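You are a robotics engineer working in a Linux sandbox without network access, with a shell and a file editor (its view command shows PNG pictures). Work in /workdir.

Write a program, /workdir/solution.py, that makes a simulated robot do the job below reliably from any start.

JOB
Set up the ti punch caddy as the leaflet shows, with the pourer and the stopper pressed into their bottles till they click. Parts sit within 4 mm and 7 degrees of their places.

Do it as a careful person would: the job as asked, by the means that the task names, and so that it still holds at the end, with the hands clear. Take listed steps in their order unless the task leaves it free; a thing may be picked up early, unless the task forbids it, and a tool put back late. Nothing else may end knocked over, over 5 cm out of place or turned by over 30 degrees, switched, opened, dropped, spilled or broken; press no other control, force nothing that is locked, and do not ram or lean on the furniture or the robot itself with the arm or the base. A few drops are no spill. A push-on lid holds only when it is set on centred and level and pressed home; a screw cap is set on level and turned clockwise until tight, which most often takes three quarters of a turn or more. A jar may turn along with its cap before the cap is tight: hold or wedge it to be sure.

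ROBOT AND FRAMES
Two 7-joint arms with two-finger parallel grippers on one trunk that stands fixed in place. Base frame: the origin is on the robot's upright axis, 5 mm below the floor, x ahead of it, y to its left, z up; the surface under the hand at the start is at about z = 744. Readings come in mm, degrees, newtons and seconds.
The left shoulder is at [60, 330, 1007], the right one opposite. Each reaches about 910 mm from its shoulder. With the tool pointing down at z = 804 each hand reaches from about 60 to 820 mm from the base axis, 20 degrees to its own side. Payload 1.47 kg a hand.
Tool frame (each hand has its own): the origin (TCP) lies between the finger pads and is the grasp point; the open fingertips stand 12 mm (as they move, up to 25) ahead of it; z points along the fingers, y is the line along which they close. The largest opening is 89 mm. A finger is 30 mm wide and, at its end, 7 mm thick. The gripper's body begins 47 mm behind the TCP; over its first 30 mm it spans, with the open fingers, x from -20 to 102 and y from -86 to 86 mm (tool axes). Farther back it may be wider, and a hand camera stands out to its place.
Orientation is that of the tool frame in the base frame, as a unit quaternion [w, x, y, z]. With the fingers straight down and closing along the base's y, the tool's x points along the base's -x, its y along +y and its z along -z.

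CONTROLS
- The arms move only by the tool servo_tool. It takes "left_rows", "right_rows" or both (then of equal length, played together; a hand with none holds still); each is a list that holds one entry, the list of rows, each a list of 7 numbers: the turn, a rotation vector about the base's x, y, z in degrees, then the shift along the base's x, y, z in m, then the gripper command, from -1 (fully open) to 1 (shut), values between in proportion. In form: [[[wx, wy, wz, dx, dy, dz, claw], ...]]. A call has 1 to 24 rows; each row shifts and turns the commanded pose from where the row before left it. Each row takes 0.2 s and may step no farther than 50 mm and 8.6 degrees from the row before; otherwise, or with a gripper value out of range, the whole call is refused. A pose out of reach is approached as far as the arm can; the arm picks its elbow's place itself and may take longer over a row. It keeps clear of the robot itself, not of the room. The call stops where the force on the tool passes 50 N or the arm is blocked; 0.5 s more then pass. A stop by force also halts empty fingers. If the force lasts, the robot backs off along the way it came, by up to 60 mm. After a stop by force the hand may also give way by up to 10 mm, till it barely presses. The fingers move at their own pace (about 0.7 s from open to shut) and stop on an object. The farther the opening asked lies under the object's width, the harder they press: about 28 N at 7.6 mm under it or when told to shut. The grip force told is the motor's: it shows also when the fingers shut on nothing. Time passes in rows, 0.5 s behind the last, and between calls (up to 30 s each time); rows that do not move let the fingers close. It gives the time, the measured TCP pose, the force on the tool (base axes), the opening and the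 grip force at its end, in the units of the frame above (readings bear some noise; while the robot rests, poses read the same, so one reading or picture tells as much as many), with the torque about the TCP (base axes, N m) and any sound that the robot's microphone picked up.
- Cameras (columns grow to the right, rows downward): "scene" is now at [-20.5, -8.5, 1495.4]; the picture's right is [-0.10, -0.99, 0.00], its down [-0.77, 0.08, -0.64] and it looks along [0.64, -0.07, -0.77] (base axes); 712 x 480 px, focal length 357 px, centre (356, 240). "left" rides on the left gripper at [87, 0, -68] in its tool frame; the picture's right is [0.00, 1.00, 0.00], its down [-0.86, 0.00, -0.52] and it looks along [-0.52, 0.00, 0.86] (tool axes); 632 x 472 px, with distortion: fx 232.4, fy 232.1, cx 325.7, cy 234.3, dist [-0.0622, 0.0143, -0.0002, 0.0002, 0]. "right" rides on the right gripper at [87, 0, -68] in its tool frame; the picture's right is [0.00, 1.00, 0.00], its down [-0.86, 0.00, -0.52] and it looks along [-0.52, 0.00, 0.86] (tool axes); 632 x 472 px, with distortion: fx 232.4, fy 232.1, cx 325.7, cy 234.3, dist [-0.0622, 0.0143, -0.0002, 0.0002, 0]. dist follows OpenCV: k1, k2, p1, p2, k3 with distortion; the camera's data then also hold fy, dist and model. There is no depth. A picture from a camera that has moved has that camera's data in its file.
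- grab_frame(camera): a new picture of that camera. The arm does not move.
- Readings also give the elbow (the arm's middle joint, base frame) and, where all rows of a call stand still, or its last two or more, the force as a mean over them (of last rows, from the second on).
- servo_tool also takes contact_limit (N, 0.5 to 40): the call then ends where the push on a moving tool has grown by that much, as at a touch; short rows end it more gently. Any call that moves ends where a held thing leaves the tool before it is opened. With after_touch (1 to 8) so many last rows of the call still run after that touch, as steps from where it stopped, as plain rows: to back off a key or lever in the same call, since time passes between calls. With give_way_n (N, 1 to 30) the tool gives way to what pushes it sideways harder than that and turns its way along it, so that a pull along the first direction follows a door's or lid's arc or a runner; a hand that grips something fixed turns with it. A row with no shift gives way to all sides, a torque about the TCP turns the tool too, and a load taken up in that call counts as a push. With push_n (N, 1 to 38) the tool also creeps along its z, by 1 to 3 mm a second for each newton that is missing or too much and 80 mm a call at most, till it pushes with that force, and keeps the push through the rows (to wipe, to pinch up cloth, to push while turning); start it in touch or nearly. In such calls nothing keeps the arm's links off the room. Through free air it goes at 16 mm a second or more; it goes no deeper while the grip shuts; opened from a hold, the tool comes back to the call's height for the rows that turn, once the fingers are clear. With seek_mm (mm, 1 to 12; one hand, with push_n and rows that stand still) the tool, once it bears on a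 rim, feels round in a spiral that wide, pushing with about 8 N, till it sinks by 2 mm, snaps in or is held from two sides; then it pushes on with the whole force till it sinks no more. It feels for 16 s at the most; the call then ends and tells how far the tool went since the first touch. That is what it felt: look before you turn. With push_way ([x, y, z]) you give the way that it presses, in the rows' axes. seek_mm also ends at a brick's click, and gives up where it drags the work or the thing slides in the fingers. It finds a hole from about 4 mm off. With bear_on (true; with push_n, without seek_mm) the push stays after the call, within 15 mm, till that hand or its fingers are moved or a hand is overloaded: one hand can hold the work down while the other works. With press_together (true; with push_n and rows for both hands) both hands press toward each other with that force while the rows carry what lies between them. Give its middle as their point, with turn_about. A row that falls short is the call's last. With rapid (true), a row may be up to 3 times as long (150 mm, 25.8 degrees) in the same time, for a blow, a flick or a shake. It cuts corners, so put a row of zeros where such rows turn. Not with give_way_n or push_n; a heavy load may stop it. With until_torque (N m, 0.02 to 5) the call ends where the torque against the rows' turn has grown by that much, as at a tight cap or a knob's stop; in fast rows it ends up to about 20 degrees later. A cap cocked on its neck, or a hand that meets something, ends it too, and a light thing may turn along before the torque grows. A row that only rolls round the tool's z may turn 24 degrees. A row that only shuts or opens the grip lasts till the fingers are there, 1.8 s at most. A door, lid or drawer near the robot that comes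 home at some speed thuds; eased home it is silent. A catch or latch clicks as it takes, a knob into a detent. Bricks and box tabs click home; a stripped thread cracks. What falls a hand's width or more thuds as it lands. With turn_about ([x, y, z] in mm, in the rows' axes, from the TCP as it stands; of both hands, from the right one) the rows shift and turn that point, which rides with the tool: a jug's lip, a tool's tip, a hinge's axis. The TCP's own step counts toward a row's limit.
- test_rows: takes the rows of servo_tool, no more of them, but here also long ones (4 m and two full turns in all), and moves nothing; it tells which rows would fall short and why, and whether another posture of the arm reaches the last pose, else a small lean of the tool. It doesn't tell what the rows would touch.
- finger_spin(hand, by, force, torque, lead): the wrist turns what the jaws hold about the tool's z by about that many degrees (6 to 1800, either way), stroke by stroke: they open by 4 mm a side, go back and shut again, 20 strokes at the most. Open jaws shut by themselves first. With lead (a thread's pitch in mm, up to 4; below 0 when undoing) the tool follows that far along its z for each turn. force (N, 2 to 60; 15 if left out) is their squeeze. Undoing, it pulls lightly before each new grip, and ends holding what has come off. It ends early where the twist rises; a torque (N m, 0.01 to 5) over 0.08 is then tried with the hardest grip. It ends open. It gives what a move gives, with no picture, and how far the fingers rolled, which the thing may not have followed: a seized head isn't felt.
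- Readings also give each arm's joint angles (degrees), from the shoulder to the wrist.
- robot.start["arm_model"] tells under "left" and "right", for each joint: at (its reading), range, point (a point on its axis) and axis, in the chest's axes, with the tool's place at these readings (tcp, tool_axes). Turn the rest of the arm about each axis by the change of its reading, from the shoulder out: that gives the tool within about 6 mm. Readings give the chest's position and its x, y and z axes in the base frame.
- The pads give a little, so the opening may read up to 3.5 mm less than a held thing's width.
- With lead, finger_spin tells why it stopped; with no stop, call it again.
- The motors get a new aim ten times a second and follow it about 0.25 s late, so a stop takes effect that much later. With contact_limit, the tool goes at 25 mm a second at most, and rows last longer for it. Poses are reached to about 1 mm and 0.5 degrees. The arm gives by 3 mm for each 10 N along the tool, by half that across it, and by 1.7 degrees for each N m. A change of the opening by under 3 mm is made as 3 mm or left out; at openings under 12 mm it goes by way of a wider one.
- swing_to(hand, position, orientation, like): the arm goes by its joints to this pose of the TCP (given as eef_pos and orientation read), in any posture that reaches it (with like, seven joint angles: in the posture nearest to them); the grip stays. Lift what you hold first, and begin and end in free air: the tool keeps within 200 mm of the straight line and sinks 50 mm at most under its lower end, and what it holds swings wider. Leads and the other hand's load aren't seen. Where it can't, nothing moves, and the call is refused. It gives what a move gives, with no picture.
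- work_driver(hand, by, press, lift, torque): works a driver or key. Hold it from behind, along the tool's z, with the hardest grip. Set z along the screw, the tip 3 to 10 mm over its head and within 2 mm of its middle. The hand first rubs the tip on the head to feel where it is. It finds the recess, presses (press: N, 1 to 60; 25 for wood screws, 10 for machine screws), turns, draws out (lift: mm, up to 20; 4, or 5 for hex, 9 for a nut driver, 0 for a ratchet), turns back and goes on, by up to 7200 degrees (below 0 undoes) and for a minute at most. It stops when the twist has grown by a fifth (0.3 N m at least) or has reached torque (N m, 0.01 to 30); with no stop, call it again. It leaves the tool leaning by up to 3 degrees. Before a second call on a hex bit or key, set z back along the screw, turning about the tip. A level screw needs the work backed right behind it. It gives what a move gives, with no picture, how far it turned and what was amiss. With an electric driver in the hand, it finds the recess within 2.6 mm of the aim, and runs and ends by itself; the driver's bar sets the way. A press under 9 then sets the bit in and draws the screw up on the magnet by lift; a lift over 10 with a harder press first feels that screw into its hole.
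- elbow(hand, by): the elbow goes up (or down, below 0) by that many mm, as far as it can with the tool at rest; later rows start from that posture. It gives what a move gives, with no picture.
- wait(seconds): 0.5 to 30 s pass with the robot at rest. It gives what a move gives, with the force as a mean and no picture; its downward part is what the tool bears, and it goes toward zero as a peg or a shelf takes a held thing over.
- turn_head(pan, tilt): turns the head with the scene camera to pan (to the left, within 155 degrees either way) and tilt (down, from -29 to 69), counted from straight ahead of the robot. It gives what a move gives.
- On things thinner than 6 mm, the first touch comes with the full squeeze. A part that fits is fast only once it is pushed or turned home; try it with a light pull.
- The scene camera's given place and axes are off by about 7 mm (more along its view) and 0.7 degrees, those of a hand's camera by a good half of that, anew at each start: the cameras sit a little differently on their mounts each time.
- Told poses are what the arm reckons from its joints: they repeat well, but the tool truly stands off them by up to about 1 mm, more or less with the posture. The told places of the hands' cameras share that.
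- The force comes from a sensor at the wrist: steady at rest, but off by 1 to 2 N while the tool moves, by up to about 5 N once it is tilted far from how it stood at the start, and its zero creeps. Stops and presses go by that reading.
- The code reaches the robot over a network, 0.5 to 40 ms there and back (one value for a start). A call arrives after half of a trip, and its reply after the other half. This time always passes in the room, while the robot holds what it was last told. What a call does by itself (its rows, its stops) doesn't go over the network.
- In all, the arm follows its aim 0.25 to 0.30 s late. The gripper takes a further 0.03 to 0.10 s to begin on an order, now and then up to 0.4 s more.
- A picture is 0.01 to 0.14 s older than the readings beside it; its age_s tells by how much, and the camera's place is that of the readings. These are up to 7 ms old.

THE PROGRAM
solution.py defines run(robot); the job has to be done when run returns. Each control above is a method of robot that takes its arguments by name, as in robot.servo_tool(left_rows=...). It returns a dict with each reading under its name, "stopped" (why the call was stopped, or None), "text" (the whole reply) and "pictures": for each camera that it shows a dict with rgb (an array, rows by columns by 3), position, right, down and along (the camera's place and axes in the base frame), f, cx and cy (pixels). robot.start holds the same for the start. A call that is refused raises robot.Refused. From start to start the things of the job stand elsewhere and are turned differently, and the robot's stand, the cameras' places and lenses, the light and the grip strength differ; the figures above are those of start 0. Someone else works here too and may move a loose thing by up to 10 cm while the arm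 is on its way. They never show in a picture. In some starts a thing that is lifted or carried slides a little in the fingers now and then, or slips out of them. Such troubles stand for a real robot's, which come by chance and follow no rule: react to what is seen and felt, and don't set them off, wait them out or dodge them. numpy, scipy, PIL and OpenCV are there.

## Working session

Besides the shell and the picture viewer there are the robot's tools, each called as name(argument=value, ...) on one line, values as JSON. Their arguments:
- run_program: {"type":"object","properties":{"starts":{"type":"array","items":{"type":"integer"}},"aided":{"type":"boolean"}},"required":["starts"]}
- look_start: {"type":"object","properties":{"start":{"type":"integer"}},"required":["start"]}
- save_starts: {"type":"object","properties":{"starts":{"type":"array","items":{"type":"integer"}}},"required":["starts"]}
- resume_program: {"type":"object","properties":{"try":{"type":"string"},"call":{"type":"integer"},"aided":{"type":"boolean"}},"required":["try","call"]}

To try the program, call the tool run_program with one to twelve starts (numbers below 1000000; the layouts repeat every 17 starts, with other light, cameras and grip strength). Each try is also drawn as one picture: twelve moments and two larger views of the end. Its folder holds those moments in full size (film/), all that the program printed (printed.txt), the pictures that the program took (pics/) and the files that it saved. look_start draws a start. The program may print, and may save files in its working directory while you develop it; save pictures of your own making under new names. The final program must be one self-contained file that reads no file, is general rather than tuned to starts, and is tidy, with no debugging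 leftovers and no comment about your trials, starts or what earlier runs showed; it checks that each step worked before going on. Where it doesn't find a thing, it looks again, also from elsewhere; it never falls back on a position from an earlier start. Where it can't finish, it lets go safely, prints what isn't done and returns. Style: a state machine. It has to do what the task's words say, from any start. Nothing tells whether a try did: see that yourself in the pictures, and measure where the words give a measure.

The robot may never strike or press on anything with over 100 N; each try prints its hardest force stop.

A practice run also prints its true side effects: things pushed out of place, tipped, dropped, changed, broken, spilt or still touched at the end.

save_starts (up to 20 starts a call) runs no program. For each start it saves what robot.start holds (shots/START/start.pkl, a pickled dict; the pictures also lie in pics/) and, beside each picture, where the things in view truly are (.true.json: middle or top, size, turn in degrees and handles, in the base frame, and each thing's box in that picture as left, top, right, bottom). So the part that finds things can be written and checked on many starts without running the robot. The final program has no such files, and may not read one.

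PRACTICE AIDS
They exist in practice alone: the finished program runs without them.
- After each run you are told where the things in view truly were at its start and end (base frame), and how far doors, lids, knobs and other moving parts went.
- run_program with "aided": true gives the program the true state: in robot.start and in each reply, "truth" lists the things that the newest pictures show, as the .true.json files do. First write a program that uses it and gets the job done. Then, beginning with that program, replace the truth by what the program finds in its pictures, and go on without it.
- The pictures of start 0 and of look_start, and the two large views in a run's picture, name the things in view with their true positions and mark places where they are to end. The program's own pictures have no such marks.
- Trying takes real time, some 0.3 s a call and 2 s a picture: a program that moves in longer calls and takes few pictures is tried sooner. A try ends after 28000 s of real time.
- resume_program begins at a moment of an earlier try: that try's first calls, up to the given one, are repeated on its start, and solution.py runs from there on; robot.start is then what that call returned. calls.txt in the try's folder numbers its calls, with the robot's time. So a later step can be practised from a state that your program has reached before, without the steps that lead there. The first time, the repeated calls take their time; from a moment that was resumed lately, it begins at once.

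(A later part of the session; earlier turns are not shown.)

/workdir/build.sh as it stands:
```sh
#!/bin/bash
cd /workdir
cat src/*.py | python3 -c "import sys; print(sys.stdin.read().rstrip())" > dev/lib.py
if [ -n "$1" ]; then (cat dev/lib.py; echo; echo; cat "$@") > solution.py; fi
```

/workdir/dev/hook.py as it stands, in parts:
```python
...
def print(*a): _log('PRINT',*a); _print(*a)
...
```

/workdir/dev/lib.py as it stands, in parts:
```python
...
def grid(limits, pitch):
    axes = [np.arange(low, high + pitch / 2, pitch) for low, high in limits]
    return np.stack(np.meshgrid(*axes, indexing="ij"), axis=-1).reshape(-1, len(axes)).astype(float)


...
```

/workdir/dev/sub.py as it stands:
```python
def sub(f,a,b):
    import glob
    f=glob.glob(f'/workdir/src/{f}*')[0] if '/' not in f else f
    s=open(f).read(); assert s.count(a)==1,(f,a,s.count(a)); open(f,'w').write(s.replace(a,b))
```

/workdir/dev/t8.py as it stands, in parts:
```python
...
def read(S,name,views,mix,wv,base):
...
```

```bash
cd /workdir && ./build.sh && awk 'length>120{print FILENAME": "FNR": "length}' src/*.py; python3 -m pyflakes dev/lib.py 2>&1 | head; cat src/20_kin.py src/30_shapes.py src/40_view.py
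```

```text
src/50_scene.py: 209: 125
python3.13: No module named pyflakes
# -------------------------------------------------------------- kinematics

class Kinematics:
    """One arm. With all joints at zero it points straight up from its shoulder."""

    LINKS = np.array([[0, 0, 0], [0, 0, 0], [0, 0, 293], [52.5, 0, 0],
                      [-77.5, 0, 342.5], [0, 0, 0], [-76, 0, 97]])
    TOOL = shift(z=149.8) @ turn("z", 180)

    def __init__(self, model, chest):
        self.shoulder = np.add(chest, model["point"][0])
        self.signs = np.where(np.arange(7) % 2, 1.0, np.sign(model["axis"][0][2]))
        self.low, self.high = np.array(model["range"], float).T

    def frames(self, q):
        """Poses of the seven links and the tool, for postures q of shape (..., 7)."""
        q = np.asarray(q, float) * self.signs
        T, out = shift(*self.shoulder), []
        for k, link in enumerate(self.LINKS):
            T = T @ shift(*link) @ turn("zy"[k % 2], q[..., k])
            out.append(T)
        return np.stack(out + [T @ self.TOOL], axis=-3)

    def tool(self, q):
        return self.frames(q)[..., 7, :, :]

    def slack(self, q):
        """Degrees left to the nearest joint stop."""
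        return np.minimum(q - self.low, self.high - q).min(-1)

    def postures(self, T):
        """The elbow-up postures that put the tool at T, and how awkward each is."""
        upper, fore = self.LINKS[2] + self.LINKS[3], self.LINKS[4]
        a, b = np.linalg.norm(upper), np.linalg.norm(fore)
        rake_a, rake_b = np.arctan2(upper[0], upper[2]), np.arctan2(-fore[0], fore[2])
        q7 = np.tile(np.arange(-168.0, 169.0, 1.5), 2)
        side = np.repeat([1.0, -1.0], len(q7) // 2)
        F6 = T @ inv(self.TOOL) @ turn("z", -q7) @ shift(*-self.LINKS[6])
        span = F6[:, :3, 3] - self.shoulder
        d = np.linalg.norm(span, axis=1)
        with np.errstate(invalid="ignore", divide="ignore"):
            q4 = np.arccos((d * d - a * a - b * b) / (2 * a * b)) + rake_a + rake_b
            cone = np.arccos((d * d + b * b - a * a) / (2 * d * b)) + rake_b
            u, v = dot(span, F6[:, :3, 2]) / d, -dot(span, F6[:, :3, 0]) / d
            q6 = np.arctan2(v, u) + side * np.arccos(np.cos(cone) / np.hypot(u, v))
        ok = np.isfinite(q4 + q6)
        q4, q6, q7, span = np.degrees(q4[ok]), wrap(np.degrees(q6[ok])), q7[ok], span[ok]
        F5 = (F6[ok] @ turn("y", -q6))[:, :3, :3]
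        forearm = F5[:, :, 2]
        hinge = unit(np.cross(span, forearm))
        q5 = np.arctan2(dot(hinge, F5[:, :, 0]), dot(hinge, F5[:, :, 1]))
        F4 = np.stack([np.cross(hinge, forearm), hinge, forearm], axis=2)
        F3 = F4 @ turn("y", -q4)[:, :3, :3]
        s = np.where(F3[:, 2, 0] <= 0, 1.0, -1.0)
        q1 = np.arctan2(s * F3[:, 1, 2], s * F3[:, 0, 2])
        q2 = s * np.arccos(np.clip(F3[:, 2, 2], -1, 1))
        q3 = np.arctan2(s * F3[:, 2, 1], -s * F3[:, 2, 0])
        q = np.c_[np.degrees([q1, q2, q3]).T, q4, np.degrees(q5), q6, q7] * self.signs
        swivel = np.degrees(np.arccos(np.clip(dot(hinge, unit(np.cross(UP, span))), -1, 1)))
        slack = self.slack(q)
        awkward = ((swivel / 45) ** 2 + (q[:, 4] / 130) ** 2 + (q7 / 150) ** 2
                   + (np.maximum(25 - slack, 0) / 12) ** 2 + (np.maximum(50 - q4, 0) / 15) ** 2)
        ok = (slack > 6) & (swivel < 75) & (q4 < 158) & (q6 < 135)
        return q[ok], awkward[ok]

    def settle(self, q, T):
        """The posture nearest to q that puts the tool at T, or None."""
        q = np.array(q, float)
        scale = np.array([1, 1, 1, 4, 4, 4.0])
        for _ in range(30):
            F = self.frames(q)
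            error = difference(F[7], T) * scale
            if np.abs(error).max() < 0.1:
                return q if self.slack(q) > 3 else None
            axes = np.array([F[k, :3, 2 - k % 2] for k in range(7)]) * self.signs[:, None]
            J = (np.c_[np.radians(np.cross(axes, F[7, :3, 3] - F[:7, :3, 3])), axes] * scale).T
            step = J.T @ np.linalg.solve(J @ J.T + 0.003 * np.eye(6), error)
            q += step * min(1.0, 12 / np.abs(step).max())
        return None


# ------------------------------------------------------------------ shapes

def box(x, y, z):
    """A solid for gap(): centre, half sizes, and the rounding of its upright edges."""
    limits = np.sort([x, y, z])
    return np.r_[limits.mean(1), np.ptp(limits, axis=1) / 2, 0]


def cylinder(radius, z):
    return np.r_[box((-radius, radius), (-radius, radius), z)[:6], radius]


def corners(solid):
    if solid[6]:
        return np.vstack([ring(solid[6], solid[2] + s * solid[5], 12) for s in (-1, 1)])
    return solid[:3] + solid[3:6] * np.array(list(itertools.product((-1, 1), repeat=3)))


def gap(solids, points):
    """Distance from each point to each solid; negative inside."""
    d = np.abs(points[:, None] - solids[:, :3]) - solids[:, 3:6]
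    x, y, z = d[..., 0] + solids[:, 6], d[..., 1] + solids[:, 6], d[..., 2]

    def outside(a, b):
        return np.hypot(np.maximum(a, 0), np.maximum(b, 0)) + np.minimum(np.maximum(a, b), 0)

    return outside(outside(x, y) - solids[:, 6], z)


def straight_edge(a, b, count):
    return np.c_[line(a, b, count, 0.08), np.tile(unit(np.subtract(b, a)), (count, 1))]


def round_edge(radius, z, count, x=0.0):
    return np.c_[ring(radius, z, count, x), np.cross(UP, ring(1, 0, count))]


def spokes(axis, count):
    u = unit(np.cross([0.1, 1, 0], axis))
    return ring(1, 0, count)[:, :2] @ [u, np.cross(axis, u)]


class Cone:
    """A round piece from a to b, each a point or a height on the z axis; weight is that of its flanks in a fit."""

    def __init__(self, a, b, radius_a, radius_b=None, weight=1):
        self.weight = weight
        self.a, self.b = (np.array(p, float) if np.ndim(p) else p * UP for p in (a, b))
        self.radii = radius_a, radius_a if radius_b is None else radius_b
        self.length, self.axis = np.linalg.norm(self.b - self.a), unit(self.b - self.a)
        self.spokes = spokes(self.axis, 24 if radius_a > 5 else 8)
        self.hull = np.vstack([self.section(0), self.section(1)])

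    def section(self, t):
        return self.a + t * (self.b - self.a) + np.interp(t, (0, 1), self.radii) * self.spokes

    def surface(self):
        pitch, skip = (12, 1) if self.radii[0] > 15 else (5, 2)
        steps = np.linspace(0, 1, 2 + int(self.length / pitch))
        return np.vstack([self.section(t)[::skip] for t in steps])

    def edges(self, eye):
        """Both end rims, and the two flanks as they are seen from the eye."""
        (ra, rb), height = self.radii, dot(eye - self.a, self.axis)
        toward = eye - self.a - height * self.axis
        c = (ra + (rb - ra) * height / self.length) / (np.linalg.norm(toward) + 1e-9)
        found = [np.c_[self.hull, np.tile(np.cross(self.axis, self.spokes), (2, 1))]]
        for side in (-1, 1) if abs(c) < 1 else ():
            out = c * unit(toward) + side * np.sqrt(1 - c * c) * np.cross(self.axis, unit(toward))
            found.append(straight_edge(self.a + ra * out, self.b + rb * out,
                                       int(2 * self.weight * self.length ** 0.6)))
        return np.vstack(found)


class Dome(Cone):
    """Half an ellipsoid on its flat side."""

    def __init__(self, radius, height):
        super().__init__(0, height, radius)
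        self.scale = np.array([radius, radius, height])
        self.hull = np.vstack([ring(np.cos(a), np.sin(a), 24) for a in np.linspace(0, 1.4, 7)]) * self.scale

    def surface(self):
        return self.hull

    def edges(self, eye):
        eye = eye / self.scale
        around = spokes(unit(eye), 48)
        points = (eye / dot(eye, eye) + np.sqrt(abs(1 - 1 / dot(eye, eye))) * around) * self.scale
        outline = np.c_[points, unit(np.cross(eye, around) * self.scale)]
        return np.vstack([outline[points[:, 2] > 0], round_edge(self.scale[0], 0, 48)])


class Slab:
    """A board `length` long in x, with its top face from a to b (each y, z)."""

    def __init__(self, length, a, b, depth, pitch):
        self.top = np.array([(-length / 2, *a), (length / 2, *a), (length / 2, *b), (-length / 2, *b)])
        self.hull = np.vstack([self.top, self.top - depth * UP])
        self.depth, self.pitch = depth, pitch

    def sides(self):
        for a, b in zip(self.top, np.roll(self.top, -1, axis=0)):
            yield a, b, 2 + int(np.linalg.norm(b - a) / self.pitch)

    def surface(self):
        (a, b, n), (_, c, m), _, _ = self.sides()
        face = line(a, b, n // 2)[:, None] + line(0 * b, c - b, m // 2)
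        rim = np.vstack([line(*side) for side in self.sides()])
        drops = np.linspace(0, self.depth, round(1.2 + self.depth / 12))
        return np.vstack([face.reshape(-1, 3)] + [rim - drop * UP for drop in drops])

    def edges(self, eye):
        return np.vstack([straight_edge(*side) for side in self.sides()])


class Shape:
    """A thing made of convex pieces, true to `slack` mm, with further edges marked on it and perhaps one colour."""

    def __init__(self, pieces, marks=(), colour=None, slack=0.5):
        self.pieces, self.marks, self.colour, self.slack = pieces, list(marks), colour, slack

    @cached_property
    def cloud(self):
        return np.vstack([piece.surface() for piece in self.pieces])

    @cached_property
    def solids(self):
        return np.array([box(*zip(p.hull.min(0), p.hull.max(0))) if p.b[:2].any()
                         else cylinder(max(p.radii), (p.a[2], p.b[2])) for p in self.pieces])

    def edges(self, eye):
        """Rows of point and direction: the marks, and the outline as seen from the eye."""
        along = unit(-eye)
        right = unit(np.cross(along, [0.3, 0.5, 0.8]))
        axes = np.c_[right, np.cross(along, right), along]

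        def flat(points):
            p = (points - eye) @ axes
            return (p[:, :2] * np.linalg.norm(eye) / np.maximum(p[:, 2:], 1)).astype(np.float32)

        hulls = [cv2.convexHull(flat(piece.hull)) for piece in self.pieces]
        found = list(self.marks)
        for piece, hull in zip(self.pieces, hulls):
            back = ((piece.hull - eye) @ along).max() + 1
            found = [mark[[depth < back or cv2.pointPolygonTest(hull, p, False) < 0 for depth, p in
                           zip((mark[:, :3] - eye) @ along, flat(mark[:, :3]).tolist())]] for mark in found]
        for piece, own in zip(self.pieces, hulls):
            edge = piece.edges(eye)
            found.append(edge[[all(cv2.pointPolygonTest(hull, p, True) < (0.05 if hull is own else 0.2)
                                   for hull in hulls) or isinstance(piece, Slab)
                               for p in flat(edge[:, :3]).tolist()]])
        return np.vstack(found)


def fingertip(width):
    """How far the fingertips stand ahead of the TCP at that opening."""
    return np.interp(width, (15, 25, 40, 50, 60, 70, 80, 89),
                     (24.5, 24.4, 23.6, 22.4, 20.7, 18.3, 15.2, 11.7))


@lru_cache(64)
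def gripper(width):
    """The hand's solids in the tool frame; the first four are the fingers."""
    tip, y = fingertip(width), width / 2
    steps = ((15.5, y, y + 7, 0, 15), (15.5, y, y + 14, 15, 48), (18, y + 3, y + 24, 42, 62),
             (16, 14, 54 + 0.36 * width, 60, 95))
    solids = [box((-x, x), (s * inner, s * outer), (tip - back, tip - front))
              for x, inner, outer, front, back in steps for s in (-1, 1)]
    return np.array(solids + [
        box((-24, 27), (-54, 54), (-80, -47)), box((-38, 38), (-54, 54), (-175, -80)),
        box((-55, -30), (-18, 18), (-118, -80)), box((68, 108), (-22, 22), (-104, -61)),
        box((35, 90), (-20, 20), (-128, -92))])


def finger_edges(width):
    """The edges of the hand that its own camera sees."""
    tip, edges = fingertip(width), [straight_edge((27.1, -20, -47), (27.1, 20, -47), 14)]
    for s in (-1, 1):
        y = s * (width / 2 + 0.1)
        outer = s * (width / 2 + 7.05)
        edges += [straight_edge((-9, y, tip), (9, y, tip), 10),
                  straight_edge((-14.9, y, tip - 9), (-14.9, y, tip - 37), 14),
                  straight_edge((15.7, y + 3 * s, tip - 1.3), (15.7, y + 6 * s, tip - 1.3), 4),
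                  straight_edge((15.7, outer, tip - 3), (15.7, outer, tip - 15), 8)]
    return Shape([], edges)


# ------------------------------------------------------------------- views

FAR = 1000.0

# Ranges of redness, blueness and lightness, as logarithms and against the table's own colour.
COLOURS = {
    "table": ((-0.7, 0.17), (-0.22, 0.3), (-1.3, 0.7)),
    "walnut": ((0.5, 1.1), (-0.55, 0.0), (-0.75, 0.1)),
    "hollow": ((0.4, 1.3), (-1.0, 0.1), (-4.0, -0.65)),
    "pale": ((0.26, 0.62), (-0.45, -0.13), (-0.25, 0.9)),
    "cork": ((0.33, 1.0), (-0.8, -0.13), (-1.0, 0.9)),
    "warm": ((0.3, 1.6), (-2.0, 0.06), (-1.2, 0.9)),
    "paper": ((0.25, 0.62), (-0.16, 0.14), (-0.35, 0.9)),
    "amber": ((0.42, 0.8), (-1.5, -0.45), (-0.1, 0.7)),
    "ruby": ((0.62, 1.2), (-0.7, 0.1), (-0.85, -0.2)),
    "foil": ((0.15, 0.65), (-1.3, -0.55), (-1.0, -0.3)),
    "gilt": ((0.2, 1.0), (-2.0, -0.15), (-1.0, 1.2)),
    "haze": ((0.11, 0.6), (-0.14, 0.3), (-0.7, 1.2)),
    "black": ((0.05, 0.65), (-0.3, 0.25), (-4.0, -0.5)),
    "steel": ((0.15, 0.55), (-0.14, 0.4), (-0.75, 0.9)),
    "lime": ((-0.5, 0.24), (-3.0, -0.45), (-0.9, 0.7)),
    "flesh": ((0.1, 0.42), (-1.2, -0.4), (0.1, 0.9)),
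    "red": ((1.15, 4.0), (-1.2, 0.5), (-3.0, 0.0)),
}
GLAZED = ("amber", "ruby", "foil")      # these wash out when seen from steeply above


def sample(image, uv):
    """The image's values at pixel positions of shape (..., 2); zero outside the image."""
    flat = np.clip(uv, -9, 9999).reshape(-1, 2).astype(np.float32)
    grid = np.resize(flat, (len(flat) // 512 + 1, 512, 2))
    values = cv2.remap(image, grid, None, cv2.INTER_LINEAR)
    return values.reshape(-1, *image.shape[2:])[:len(flat)].reshape(uv.shape[:-1] + image.shape[2:])


class Camera:
    """Where a hand's camera sits on the tool: as it is told, and as it is measured."""

    def __init__(self):
        self.told = shift(87.5, 0.3, -68.7) @ turn("y", -31.13) @ turn("z", 90)
        self.mount = self.told


class View:
    """One picture of a hand's camera, with the state of that hand."""

    def __init__(self, picture, camera, position, width):
        self.camera, self.width = camera, width
        axes = Rotation.from_matrix(np.c_[picture["right"], picture["down"], picture["along"]])
        self.tool = shift(*position)
        self.tool[:3, :3] = axes.as_matrix() @ camera.told[:3, :3].T
        self.focal = np.array([picture["f"], picture.get("fy", picture["f"])])
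        self.centre = np.array([picture["cx"], picture["cy"]])
        self.distortion = picture.get("dist", np.zeros(5))
        self.image = cv2.GaussianBlur(picture["rgb"].astype(np.float32), (0, 0), 0.6)
        self.maps = {}
        self.earlier = None     # the view from the same place before anything was moved

    @cached_property
    def tones(self):
        """Redness, blueness and lightness of each pixel against the table, the teal expanse."""
        red, green, blue = cv2.split(np.log(self.image + 4))
        tones = np.array([red - green, blue - green, green])
        teal = (tones[0] < -0.11) & (np.abs(tones[1] + 0.15) < 0.18) & (green > 3.7)
        if teal.sum() < 500:
            return tones - np.float32([-0.22, -0.14, 4.75])[:, None, None]
        return tones - np.median(tones[:, teal], axis=1)[:, None, None]

    def colour_map(self, name):
        """How much each pixel is of that colour, from 0 to 255."""
        if name not in self.maps:
            if name == "rim":
                dull = self.tones[2] + self.tones[1] - self.tones[0]
                ridge = cv2.morphologyEx(dull, cv2.MORPH_BLACKHAT, np.ones((7, 7)))
                found = np.clip(4 * ridge - 0.2, 0, 1)
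            elif name == "new":
                change = np.linalg.norm(np.dstack(self.tones - self.earlier.tones) * (1, 1, 0.4), axis=2)
                found = np.clip(change / 0.1 - 0.8, 0, 1) * (1 - self.colour_map("table") / 255)
                found = cv2.morphologyEx(found, cv2.MORPH_OPEN, np.ones((3, 3)))
            else:
                inside = [np.minimum(tone - low, high - tone)
                          for tone, (low, high) in zip(self.tones, COLOURS[name])]
                found = np.clip(np.min(inside, axis=0) / 0.12 + 0.5, 0, 1)
            if name in GLAZED:
                found = np.maximum(found, 0.35 * (1 - self.colour_map("table") / 255))
            self.maps[name] = cv2.convertScaleAbs(cv2.GaussianBlur(found, (0, 0), 0.7), alpha=255)
        return self.maps[name]

    def colour(self, name, uv):
        """How much the picture is of that colour, or "not" of it, at these pixels; from 0 to 1."""
        share = sample(self.colour_map(name.removeprefix("not ")), uv) / 255
        return 1 - share if name.startswith("not ") else share

    @property
    def pose(self):
        return self.tool @ self.camera.mount

    def pixels(self, points):
        """Where points, given in the camera's frame, appear."""
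        k1, k2, p1, p2, _ = self.distortion
        depth = np.maximum(points[..., 2], 1)
        x, y = points[..., 0] / depth, points[..., 1] / depth
        r2 = np.minimum(x * x + y * y, 5)
        gain = 1 + (k1 + k2 * r2) * r2 + 2 * (p1 * y + p2 * x)
        return np.stack([x * gain + p2 * r2, y * gain + p1 * r2], axis=-1) * self.focal + self.centre

    def project(self, points):
        return self.pixels(apply(inv(self.pose), points))

    def cover(self, things=()):
        """For each pixel, how far below the camera the view is sure to be free of these things."""
        height = self.pose[2, 3]
        hulls = [(height - hull[:, 2].max(), hull) for thing in things
                 for hull in (apply(thing.pose, piece.hull) for piece in thing.kind.shape.pieces)]
        hulls += [(-FAR, apply(self.tool, corners(solid))) for solid in gripper(self.width)[:9]]
        free = np.zeros(self.image.shape[:2], np.float32)
        free[3:-3, 3:-3] = 2 * FAR
        for drop, hull in sorted(hulls, key=lambda entry: -entry[0]):
            local = apply(inv(self.pose), hull)
            if local[:, 2].min() > 5:
                outline = cv2.convexHull(self.pixels(local).round().astype(np.int32))
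                cv2.fillConvexPoly(free, outline, FAR + drop)
        return cv2.erode(free, np.ones((5, 5)))

    def sees(self, points, cover, uv=None):
        uv = self.project(points) if uv is None else uv
        return sample(cover, uv) > FAR + self.pose[2, 3] - points[..., 2]

    def cross_edge(self, uv, normal, reach, colour):
        """The offset and strength of the likeliest edge along each normal, of that colour if one is named."""
        steps = np.arange(-reach - 1, reach + 1.01, 0.5)
        across = uv[:, None] + normal[:, None] * steps[:, None]
        sideways = normal[:, None, ::-1] * (-1, 1)
        profile = sum(sample(self.image, across + k * sideways) for k in (-1, 0, 1)) / 3
        slope = np.linalg.norm(profile[:, 2:] - profile[:, :-2], axis=2)
        if colour:
            sides = [self.colour(colour, across[:, 1:-1] + k * normal[:, None]) for k in (-2.5, 2.5)]
            slope *= np.clip(3 * np.abs(sides[0] - sides[1]) - 0.5, 0, 1)
        before, here, after = slope[:, :-2], slope[:, 1:-1], slope[:, 2:]
        peaks = here * (here >= before) * (here >= after)
        merit = peaks / (peaks + 12) * np.exp(-(steps[2:-2] / reach) ** 2)
        best = np.arange(len(uv)), merit.argmax(1)
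        bend = np.minimum(before - 2 * here + after, -1e-6)
        return steps[2:-2][best[1]] + 0.25 * np.clip((before - after) / bend, -1, 1)[best], peaks[best]


def fit_edges(tracks, place, sigma, reaches):
    """Finds the x, about zero within sigma, that lays the shapes' edges on the pictures' edges.

    tracks lists (view, shape, cover), and place(x) each shape's pose in its camera's frame.
    Returns x and the share of the visible edges that were met.
    """
    sigma = np.maximum(sigma, 1e-4)
    x = np.zeros(len(sigma))
    for reach in reaches:
        points, normals, found, weights, near = [], [], [], [], []
        for (view, shape, cover), T in zip(tracks, place(x)):
            edge = shape.edges(inv(T)[:3, 3])
            if cover is not None:
                edge = edge[view.sees(apply(view.pose @ T, edge[:, :3]), cover)]
            uv = view.pixels(apply(T, edge[:, :3]))
            normal = unit(view.pixels(apply(T, edge[:, :3] + 0.1 * edge[:, 3:])) - uv)[:, ::-1] * (1, -1)
            offset, strength = view.cross_edge(uv, normal, reach, shape.colour)
            points.append(edge[:, :3])
            normals.append(normal)
            found.append(uv + normal * offset[:, None])
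            weights.append(np.clip((strength - 3) / 15, 0, 1))
            near.append(np.maximum(0.9, shape.slack * view.focal[0] / apply(T, edge[:, :3])[:, 2]))
        normals, found, weights = np.vstack(normals), np.vstack(found), np.hstack(weights)

        def misses(x):
            uv = [track[0].pixels(apply(T, p)) for track, T, p in zip(tracks, place(x), points)]
            return dot(np.vstack(uv) - found, normals)

        miss = misses(x)
        J = np.stack([(misses(x + 1e-3 * e) - miss) / 1e-3 for e in np.eye(len(x))], axis=1)
        step = np.zeros(len(x))
        for _ in range(8):
            w = 4 * weights / (1 + ((miss + J @ step) / (reach / 3)) ** 2) ** 2
            H = J.T @ (J * w[:, None]) + np.diag(sigma ** -2)
            step = -np.linalg.solve(H, J.T @ (w * miss) + x / sigma ** 2)
        x = x + step
    met = (np.abs(miss + J @ step) < np.hstack(near)) & (weights > 0.1)
    return x, met.sum() / max(len(met), 12 * min(len(tracks), 10))
```

```bash
cd /workdir && PYTHONPATH=dev:$PYTHONPATH python3 - <<'E'
from sub import sub
sub('50','''            places = likely
            tries = grid([(0, 0)] * 3 + [(0, 360 // turning - 1), (-(70 // kind.sloping) * propped, 3 * propped)], 1) * steps
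''','''            places, slopes = likely, (-(70 // kind.sloping), 3) if propped else (0, 0)
            tries = grid([(0, 0)] * 3 + [(0, 360 // turning - 1), slopes], 1) * steps
''')
E
./build.sh && cp dev/lib.py solution.py && cp dev/lib.py dev/lib53.py && mkdir -p old/src53 && cp src/*.py old/src53/ && python3 -c "import ast;ast.parse(open('solution.py').read())" && awk 'length>120' solution.py | wc -l
```

```text
0
```

run_program(starts=[542,543,544,545,546,547,548,549,550,551,552,553])

```text
start 542: the program ran to its end; ended at 648 s after 480 calls; force stops 0; side effects: none; picture: runs/053_start542/film.png
truly, at the start (base frame, mm): punch caddy middle [711.0, -196.0, 754.0], turned -118.0 degrees; small rum bottle middle [620.0, 172.0, 820.0], turned -142.0 degrees; small syrup bottle middle [610.0, -471.0, 797.0], turned 56.0 degrees; serving lime middle [466.0, -169.0, 747.0], turned -107.0 degrees; small punch glass middle [825.0, 34.0, 770.0], turned -35.0 degrees; forked swizzle stick middle [468.0, -312.0, 744.0], turned -48.0 degrees; rum pourer middle [472.0, -69.0, 747.0], turned -70.0 degrees; syrup stopper middle [537.0, 157.0, 747.0], turned -28.0 degrees; drying block middle [549.0, -114.0, 750.0], turned -95.0 degrees
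truly, at the end (base frame, mm): punch caddy middle [711.0, -196.0, 754.0], turned -118.0 degrees; small rum bottle middle [769.0, -88.0, 834.0], turned -116.0 degrees; small syrup bottle middle [734.0, -155.0, 815.0], turned -118.0 degrees; serving lime middle [701.0, -214.0, 780.0], turned -92.0 degrees; small punch glass middle [669.0, -274.0, 794.0], turned -32.0 degrees; forked swizzle stick middle [643.0, -324.0, 840.0], turned 26.0 degrees; rum pourer middle [770.0, -88.0, 941.0], turned -119.0 degrees; syrup stopper middle [734.0, -155.0, 878.0], turned 25.0 degrees
carry: the right arm did not arrive (stopped in row 15 (right hand): the held thing left the tool; the commanded pose is now the measured one)
The caddy is set up.

start 543: the simulator could not run this start; take another

start 544: the program ran to its end; ended at 645 s after 464 calls; force stops 0; side effects: none; picture: runs/053_start544/film.png
truly, at the start (base frame, mm): punch caddy middle [635.0, 257.0, 762.0], turned -82.0 degrees; small rum bottle middle [726.0, 35.0, 828.0], turned 84.0 degrees; small syrup bottle middle [743.0, -349.0, 805.0], turned 85.0 degrees; serving lime middle [459.0, -286.0, 755.0], turned 174.0 degrees; small punch glass middle [426.0, 87.0, 778.0], turned -135.0 degrees; forked swizzle stick middle [633.0, -396.0, 752.0], turned 77.0 degrees; rum pourer middle [632.0, -189.0, 755.0], turned 176.0 degrees; syrup stopper middle [787.0, -282.0, 755.0], turned -145.0 degrees; drying block middle [703.0, -119.0, 758.0], turned -119.0 degrees
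truly, at the end (base frame, mm): punch caddy middle [635.0, 257.0, 762.0], turned -82.0 degrees; small rum bottle middle [617.0, 377.0, 842.0], turned -83.0 degrees; small syrup bottle middle [629.0, 304.0, 823.0], turned -81.0 degrees; serving lime middle [637.0, 234.0, 788.0], turned -152.0 degrees; small punch glass middle [647.0, 168.0, 802.0], turned -127.0 degrees; forked swizzle stick middle [657.0, 115.0, 848.0], turned 62.0 degrees; rum pourer middle [617.0, 378.0, 949.0], turned -82.0 degrees; syrup stopper middle [629.0, 304.0, 886.0], turned -136.0 degrees
The caddy is set up.

start 545: the program ran to its end; ended at 487 s after 368 calls; force stops 0; side effects: none; picture: runs/053_start545/film.png
truly, at the start (base frame, mm): punch caddy middle [746.0, 390.0, 756.0], turned 100.0 degrees; small rum bottle middle [412.0, 433.0, 822.0], turned 120.0 degrees; small syrup bottle middle [911.0, 149.0, 799.0], turned -131.0 degrees; serving lime middle [551.0, 130.0, 749.0], turned 6.0 degrees; small punch glass middle [403.0, 329.0, 772.0], turned 4.0 degrees; forked swizzle stick middle [715.0, 141.0, 746.0], turned -12.0 degrees; rum pourer middle [492.0, 577.0, 749.0], turned -132.0 degrees; syrup stopper middle [631.0, 365.0, 749.0], turned -122.0 degrees; drying block middle [524.0, 293.0, 752.0], turned -82.0 degrees
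truly, at the end (base frame, mm): punch caddy middle [746.0, 390.0, 756.0], turned 100.0 degrees; small rum bottle middle [766.0, 270.0, 836.0], turned 101.0 degrees; small syrup bottle middle [754.0, 343.0, 817.0], turned 100.0 degrees; serving lime middle [743.0, 410.0, 782.0], turned 134.0 degrees; small punch glass middle [729.0, 478.0, 796.0], turned 21.0 degrees; forked swizzle stick middle [720.0, 535.0, 842.0], turned -46.0 degrees; rum pourer middle [766.0, 269.0, 943.0], turned 99.0 degrees; syrup stopper middle [754.0, 343.0, 880.0], turned 170.0 degrees; drying block middle [524.0, 293.0, 752.0], turned -82.0 degrees
The caddy is set up.

start 546: the program ran to its end; ended at 537 s after 403 calls; force stops 0; side effects: none; picture: runs/053_start546/film.png
truly, at the start (base frame, mm): punch caddy middle [754.0, 233.0, 765.0], turned -107.0 degrees; small rum bottle middle [716.0, 466.0, 831.0], turned -29.0 degrees; small syrup bottle middle [782.0, -97.0, 808.0], turned -103.0 degrees; serving lime middle [674.0, -85.0, 758.0], turned 31.0 degrees; small punch glass middle [587.0, 500.0, 781.0], turned -148.0 degrees; forked swizzle stick middle [567.0, 55.0, 754.0], turned -39.0 degrees; rum pourer middle [630.0, 59.0, 758.0], turned -58.0 degrees; syrup stopper middle [519.0, 64.0, 758.0], turned -88.0 degrees; drying block middle [588.0, 210.0, 761.0], turned -80.0 degrees
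truly, at the end (base frame, mm): punch caddy middle [754.0, 233.0, 765.0], turned -107.0 degrees; small rum bottle middle [789.0, 349.0, 845.0], turned -108.0 degrees; small syrup bottle middle [768.0, 279.0, 826.0], turned -106.0 degrees; serving lime middle [747.0, 213.0, 791.0], turned 126.0 degrees; small punch glass middle [727.0, 147.0, 805.0], turned -177.0 degrees; forked swizzle stick middle [712.0, 96.0, 851.0], turned -34.0 degrees; rum pourer middle [789.0, 350.0, 952.0], turned -110.0 degrees; syrup stopper middle [768.0, 279.0, 888.0], turned 166.0 degrees; drying block middle [588.0, 210.0, 761.0], turned -80.0 degrees
The caddy is set up.

start 547: the program ran to its end; ended at 528 s after 388 calls; force stops 0; side effects: none; picture: runs/053_start547/film.png
truly, at the start (base frame, mm): punch caddy middle [675.0, 57.0, 763.0], turned -94.0 degrees; small rum bottle middle [705.0, 321.0, 829.0], turned 154.0 degrees; small syrup bottle middle [509.0, -134.0, 807.0], turned -99.0 degrees; serving lime middle [614.0, -256.0, 757.0], turned 93.0 degrees; small punch glass middle [522.0, 252.0, 780.0], turned 145.0 degrees; forked swizzle stick middle [407.0, 151.0, 754.0], turned 11.0 degrees; rum pourer middle [755.0, -121.0, 757.0], turned 40.0 degrees; syrup stopper middle [587.0, -61.0, 756.0], turned 77.0 degrees; drying block middle [543.0, 69.0, 759.0], turned -87.0 degrees
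truly, at the end (base frame, mm): punch caddy middle [675.0, 57.0, 763.0], turned -94.0 degrees; small rum bottle middle [684.0, 178.0, 843.0], turned -90.0 degrees; small syrup bottle middle [678.0, 104.0, 825.0], turned -96.0 degrees; serving lime middle [673.0, 36.0, 790.0], turned 118.0 degrees; small punch glass middle [668.0, -32.0, 804.0], turned 135.0 degrees; forked swizzle stick middle [663.0, -85.0, 849.0], turned 121.0 degrees; rum pourer middle [684.0, 178.0, 950.0], turned -93.0 degrees; syrup stopper middle [678.0, 104.0, 887.0], turned -169.0 degrees
The caddy is set up.

start 548: the program ran to its end; ended at 566 s after 407 calls; force stops 0; side effects: none; picture: runs/053_start548/film.png
truly, at the start (base frame, mm): punch caddy middle [737.0, 133.0, 762.0], turned -81.0 degrees; small rum bottle middle [479.0, 209.0, 828.0], turned 113.0 degrees; small syrup bottle middle [846.0, -127.0, 805.0], turned -90.0 degrees; serving lime middle [571.0, -98.0, 755.0], turned -67.0 degrees; small punch glass middle [547.0, 367.0, 778.0], turned -75.0 degrees; forked swizzle stick middle [445.0, 57.0, 751.0], turned -93.0 degrees; rum pourer middle [632.0, 239.0, 755.0], turned -158.0 degrees; syrup stopper middle [747.0, -162.0, 755.0], turned -127.0 degrees; drying block middle [548.0, 62.0, 758.0], turned -87.0 degrees
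truly, at the end (base frame, mm): punch caddy middle [737.0, 133.0, 762.0], turned -81.0 degrees; small rum bottle middle [719.0, 253.0, 842.0], turned -81.0 degrees; small syrup bottle middle [730.0, 180.0, 823.0], turned -83.0 degrees; serving lime middle [740.0, 111.0, 788.0], turned 49.0 degrees; small punch glass middle [750.0, 45.0, 802.0], turned -90.0 degrees; forked swizzle stick middle [760.0, -10.0, 847.0], turned -9.0 degrees; rum pourer middle [719.0, 254.0, 948.0], turned -81.0 degrees; syrup stopper middle [730.0, 180.0, 885.0], turned -96.0 degrees
grasp: the fingers missed the lime
The caddy is set up.

start 549: the program ran to its end; ended at 572 s after 421 calls; force stops 0; side effects: none; picture: runs/053_start549/film.png
truly, at the start (base frame, mm): punch caddy middle [742.0, 46.0, 765.0], turned -95.0 degrees; small rum bottle middle [848.0, 77.0, 831.0], turned 34.0 degrees; small syrup bottle middle [715.0, -193.0, 809.0], turned 154.0 degrees; serving lime middle [557.0, 80.0, 758.0], turned 144.0 degrees; small punch glass middle [746.0, 319.0, 781.0], turned 96.0 degrees; forked swizzle stick middle [557.0, -125.0, 755.0], turned 158.0 degrees; rum pourer middle [592.0, -262.0, 758.0], turned 100.0 degrees; syrup stopper middle [581.0, -167.0, 758.0], turned 148.0 degrees; drying block middle [632.0, 21.0, 761.0], turned -94.0 degrees
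truly, at the end (base frame, mm): punch caddy middle [742.0, 46.0, 765.0], turned -95.0 degrees; small rum bottle middle [752.0, 168.0, 845.0], turned -95.0 degrees; small syrup bottle middle [747.0, 94.0, 827.0], turned -94.0 degrees; serving lime middle [740.0, 26.0, 791.0], turned 169.0 degrees; small punch glass middle [734.0, -42.0, 805.0], turned 68.0 degrees; forked swizzle stick middle [730.0, -98.0, 851.0], turned 50.0 degrees; rum pourer middle [753.0, 169.0, 952.0], turned -100.0 degrees; syrup stopper middle [747.0, 94.0, 889.0], turned -140.0 degrees
The caddy is set up.

start 550: the program ran to its end; ended at 666 s after 471 calls; force stops 0; side effects: none; picture: runs/053_start550/film.png
truly, at the start (base frame, mm): punch caddy middle [637.0, 8.0, 749.0], turned -90.0 degrees; small rum bottle middle [770.0, 56.0, 815.0], turned -57.0 degrees; small syrup bottle middle [641.0, -301.0, 792.0], turned -129.0 degrees; serving lime middle [719.0, -318.0, 742.0], turned -92.0 degrees; small punch glass middle [756.0, 297.0, 765.0], turned 176.0 degrees; forked swizzle stick middle [756.0, -170.0, 738.0], turned -70.0 degrees; rum pourer middle [454.0, -74.0, 742.0], turned -123.0 degrees; syrup stopper middle [471.0, -178.0, 742.0], turned 143.0 degrees; drying block middle [543.0, 0.0, 745.0], turned -89.0 degrees
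truly, at the end (base frame, mm): punch caddy middle [637.0, 8.0, 749.0], turned -90.0 degrees; small rum bottle middle [637.0, 130.0, 829.0], turned -89.0 degrees; small syrup bottle middle [637.0, 57.0, 810.0], turned -93.0 degrees; serving lime middle [637.0, -11.0, 775.0], turned -36.0 degrees; small punch glass middle [639.0, -81.0, 789.0], turned 129.0 degrees; forked swizzle stick middle [637.0, -135.0, 835.0], turned 57.0 degrees; rum pourer middle [637.0, 131.0, 936.0], turned -90.0 degrees; syrup stopper middle [637.0, 57.0, 872.0], turned -165.0 degrees
reach: the pourer does not show where it was
The caddy is set up.

start 551: the program ran to its end; ended at 580 s after 433 calls; force stops 0; side effects: none; picture: runs/053_start551/film.png
truly, at the start (base frame, mm): punch caddy middle [724.0, 57.0, 756.0], turned -85.0 degrees; small rum bottle middle [735.0, 280.0, 822.0], turned -27.0 degrees; small syrup bottle middle [620.0, -136.0, 799.0], turned -23.0 degrees; serving lime middle [742.0, -210.0, 749.0], turned 7.0 degrees; small punch glass middle [552.0, 323.0, 772.0], turned 144.0 degrees; forked swizzle stick middle [458.0, -76.0, 745.0], turned 125.0 degrees; rum pourer middle [603.0, -89.0, 749.0], turned 91.0 degrees; syrup stopper middle [581.0, 242.0, 749.0], turned 178.0 degrees; drying block middle [604.0, 32.0, 752.0], turned -95.0 degrees
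truly, at the end (base frame, mm): punch caddy middle [724.0, 57.0, 756.0], turned -85.0 degrees; small rum bottle middle [712.0, 178.0, 836.0], turned -84.0 degrees; small syrup bottle middle [719.0, 105.0, 817.0], turned -84.0 degrees; serving lime middle [726.0, 35.0, 782.0], turned 93.0 degrees; small punch glass middle [732.0, -33.0, 796.0], turned 110.0 degrees; forked swizzle stick middle [737.0, -89.0, 841.0], turned -13.0 degrees; rum pourer middle [712.0, 179.0, 942.0], turned -86.0 degrees; syrup stopper middle [719.0, 105.0, 879.0], turned 171.0 degrees
The caddy is set up.

start 552: the program ran to its end; ended at 518 s after 360 calls; force stops 0; side effects: none; picture: runs/053_start552/film.png
truly, at the start (base frame, mm): punch caddy middle [740.0, 158.0, 756.0], turned 99.0 degrees; small rum bottle middle [754.0, 383.0, 822.0], turned -139.0 degrees; small syrup bottle middle [506.0, -53.0, 799.0], turned -169.0 degrees; serving lime middle [494.0, -225.0, 749.0], turned -70.0 degrees; small punch glass middle [546.0, 346.0, 772.0], turned 78.0 degrees; forked swizzle stick middle [607.0, -100.0, 745.0], turned 68.0 degrees; rum pourer middle [702.0, -162.0, 749.0], turned 93.0 degrees; syrup stopper middle [656.0, -108.0, 749.0], turned 160.0 degrees; drying block middle [535.0, 116.0, 752.0], turned -87.0 degrees
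truly, at the end (base frame, mm): punch caddy middle [740.0, 158.0, 756.0], turned 99.0 degrees; small rum bottle middle [760.0, 38.0, 836.0], turned 100.0 degrees; small syrup bottle middle [748.0, 111.0, 817.0], turned 100.0 degrees; serving lime middle [737.0, 178.0, 782.0], turned -94.0 degrees; small punch glass middle [724.0, 247.0, 796.0], turned 79.0 degrees; forked swizzle stick middle [718.0, 303.0, 842.0], turned 27.0 degrees; rum pourer middle [760.0, 37.0, 943.0], turned 99.0 degrees; syrup stopper middle [748.0, 111.0, 879.0], turned -155.0 degrees
The caddy is set up.

start 553: the program ran to its end; ended at 522 s after 383 calls; force stops 0; side effects: none; picture: runs/053_start553/film.png
truly, at the start (base frame, mm): punch caddy middle [759.0, -175.0, 758.0], turned -97.0 degrees; small rum bottle middle [533.0, 149.0, 824.0], turned -156.0 degrees; small syrup bottle middle [606.0, -260.0, 801.0], turned -64.0 degrees; serving lime middle [739.0, -434.0, 751.0], turned -150.0 degrees; small punch glass middle [732.0, 83.0, 774.0], turned -179.0 degrees; forked swizzle stick middle [495.0, -77.0, 747.0], turned 100.0 degrees; rum pourer middle [676.0, 151.0, 751.0], turned 105.0 degrees; syrup stopper middle [613.0, 132.0, 751.0], turned 78.0 degrees; drying block middle [582.0, -81.0, 754.0], turned -90.0 degrees
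truly, at the end (base frame, mm): punch caddy middle [759.0, -175.0, 758.0], turned -97.0 degrees; small rum bottle middle [775.0, -54.0, 838.0], turned -97.0 degrees; small syrup bottle middle [764.0, -127.0, 819.0], turned -100.0 degrees; serving lime middle [757.0, -195.0, 784.0], turned -82.0 degrees; small punch glass middle [748.0, -264.0, 798.0], turned 162.0 degrees; forked swizzle stick middle [744.0, -318.0, 844.0], turned -25.0 degrees; rum pourer middle [775.0, -54.0, 945.0], turned -96.0 degrees; syrup stopper middle [764.0, -127.0, 881.0], turned 157.0 degrees
The caddy is set up.
```

```bash
cd /workdir && ls runs/053_start542; cat > /tmp/chk.py <<'E'
import numpy as np
D={
542:[(711,-196,754,-118),(769,-88,834,-116),(734,-155,815,-118),(701,-214,780,0),(669,-274,794,0),(643,-324,840,26),(770,-88,941,-119),(734,-155,878,0)],
544:[(635,257,762,-82),(617,377,842,-83),(629,304,823,-81),(637,234,788,0),(647,168,802,0),(657,115,848,62),(617,378,949,-82),(629,304,886,0)],
545:[(746,390,756,100),(766,270,836,101),(754,343,817,100),(743,410,782,0),(729,478,796,0),(720,535,842,-46),(766,269,943,99),(754,343,880,0)],
546:[(754,233,765,-107),(789,349,845,-108),(768,279,826,-106),(747,213,791,0),(727,147,805,0),(712,96,851,-34),(789,350,952,-110),(768,279,888,0)],
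547:[(675,57,763,-94),(684,178,843,-90),(678,104,825,-96),(673,36,790,0),(668,-32,804,0),(663,-85,849,121),(684,178,950,-93),(678,104,887,0)],
548:[(737,133,762,-81),(719,253,842,-81),(730,180,823,-83),(740,111,788,0),(750,45,802,0),(760,-10,847,-9),(719,254,948,-81),(730,180,885,0)],
549:[(742,46,765,-95),(752,168,845,-95),(747,94,827,-94),(740,26,791,0),(734,-42,805,0),(730,-98,851,50),(753,169,952,-100),(747,94,889,0)],
550:[(637,8,749,-90),(637,130,829,-89),(637,57,810,-93),(637,-11,775,0),(639,-81,789,0),(637,-135,835,57),(637,131,936,-90),(637,57,872,0)],
551:[(724,57,756,-85),(712,178,836,-84),(719,105,817,-84),(726,35,782,0),(732,-33,796,0),(737,-89,841,-13),(712,179,942,-86),(719,105,879,0)],
552:[(740,158,756,99),(760,38,836,100),(748,111,817,100),(737,178,782,0),(724,247,796,0),(718,303,842,27),(760,37,943,99),(748,111,879,0)],
553:[(759,-175,758,-97),(775,-54,838,-97),(764,-127,819,-100),(757,-195,784,0),(748,-264,798,0),(744,-318,844,-25),(775,-54,945,-96),(764,-127,881,0)],
}
N=['rum','syrup','lime','glass','stick','pourer','stopper'];X=[-121.9,-47.8,20.9,89.4,145,-121.9,-47.8];P=[360,360,0,0,72,360,0]
for s,d in D.items():
    c=d[0];a=np.radians(c[3]);u=np.array([np.cos(a),np.sin(a)])
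    o=[]
    for n,x,p,t in zip(N,X,P,d[1:]):
        e=np.linalg.norm(np.array(t[:2])-c[:2]-x*u)
        o.append(f"{n} {e:.1f}mm z{t[2]-c[2]}"+(f" {(t[3]-c[3]+p/2)%p-p/2:+.0f}°" if p else ""))
    print(s,' | '.join(o))
E
python3 /tmp/chk.py
```

```text
calls.txt
film
film.png
pics
printed.txt
solution.py
542 rum 0.9mm z80 +2° | syrup 1.3mm z61 +0° | lime 0.5mm z26 | glass 0.9mm z40 | stick 0.1mm z86 +0° | pourer 1.8mm z187 -1° | stopper 1.3mm z124
544 rum 1.3mm z80 -1° | syrup 0.7mm z61 +1° | lime 2.5mm z26 | glass 0.6mm z40 | stick 2.4mm z86 +0° | pourer 1.1mm z187 +0° | stopper 0.7mm z124
545 rum 1.2mm z80 +1° | syrup 0.3mm z61 +0° | lime 0.9mm z26 | glass 1.5mm z40 | stick 2.4mm z86 -2° | pourer 1.5mm z187 -1° | stopper 0.3mm z124
546 rum 0.9mm z80 -1° | syrup 0.3mm z61 +1° | lime 0.9mm z26 | glass 1.0mm z40 | stick 1.7mm z86 +1° | pourer 0.8mm z187 -3° | stopper 0.3mm z123
547 rum 0.8mm z80 +4° | syrup 0.8mm z62 -2° | lime 0.6mm z27 | glass 0.8mm z41 | stick 3.2mm z86 -1° | pourer 0.8mm z187 +1° | stopper 0.8mm z124
548 rum 1.1mm z80 +0° | syrup 0.5mm z61 -2° | lime 1.4mm z26 | glass 1.0mm z40 | stick 0.4mm z85 +0° | pourer 1.2mm z186 +0° | stopper 0.5mm z123
549 rum 0.8mm z80 +0° | syrup 0.9mm z62 +1° | lime 0.8mm z26 | glass 1.1mm z40 | stick 0.8mm z86 +1° | pourer 1.6mm z187 -5° | stopper 0.9mm z124
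550 rum 0.1mm z80 +1° | syrup 1.2mm z61 -3° | lime 1.9mm z26 | glass 2.0mm z40 | stick 2.0mm z86 +3° | pourer 1.1mm z187 +0° | stopper 1.2mm z123
551 rum 1.4mm z80 +1° | syrup 0.9mm z61 +1° | lime 1.2mm z26 | glass 1.0mm z40 | stick 1.6mm z85 +0° | pourer 1.5mm z186 -1° | stopper 0.9mm z123
552 rum 1.0mm z80 +1° | syrup 0.6mm z61 +1° | lime 0.7mm z26 | glass 2.1mm z40 | stick 1.9mm z86 +0° | pourer 1.1mm z187 +0° | stopper 0.6mm z123
553 rum 1.1mm z80 +0° | syrup 1.0mm z61 -3° | lime 0.9mm z26 | glass 0.3mm z40 | stick 2.8mm z86 +0° | pourer 1.1mm z187 +1° | stopper 1.0mm z123
```

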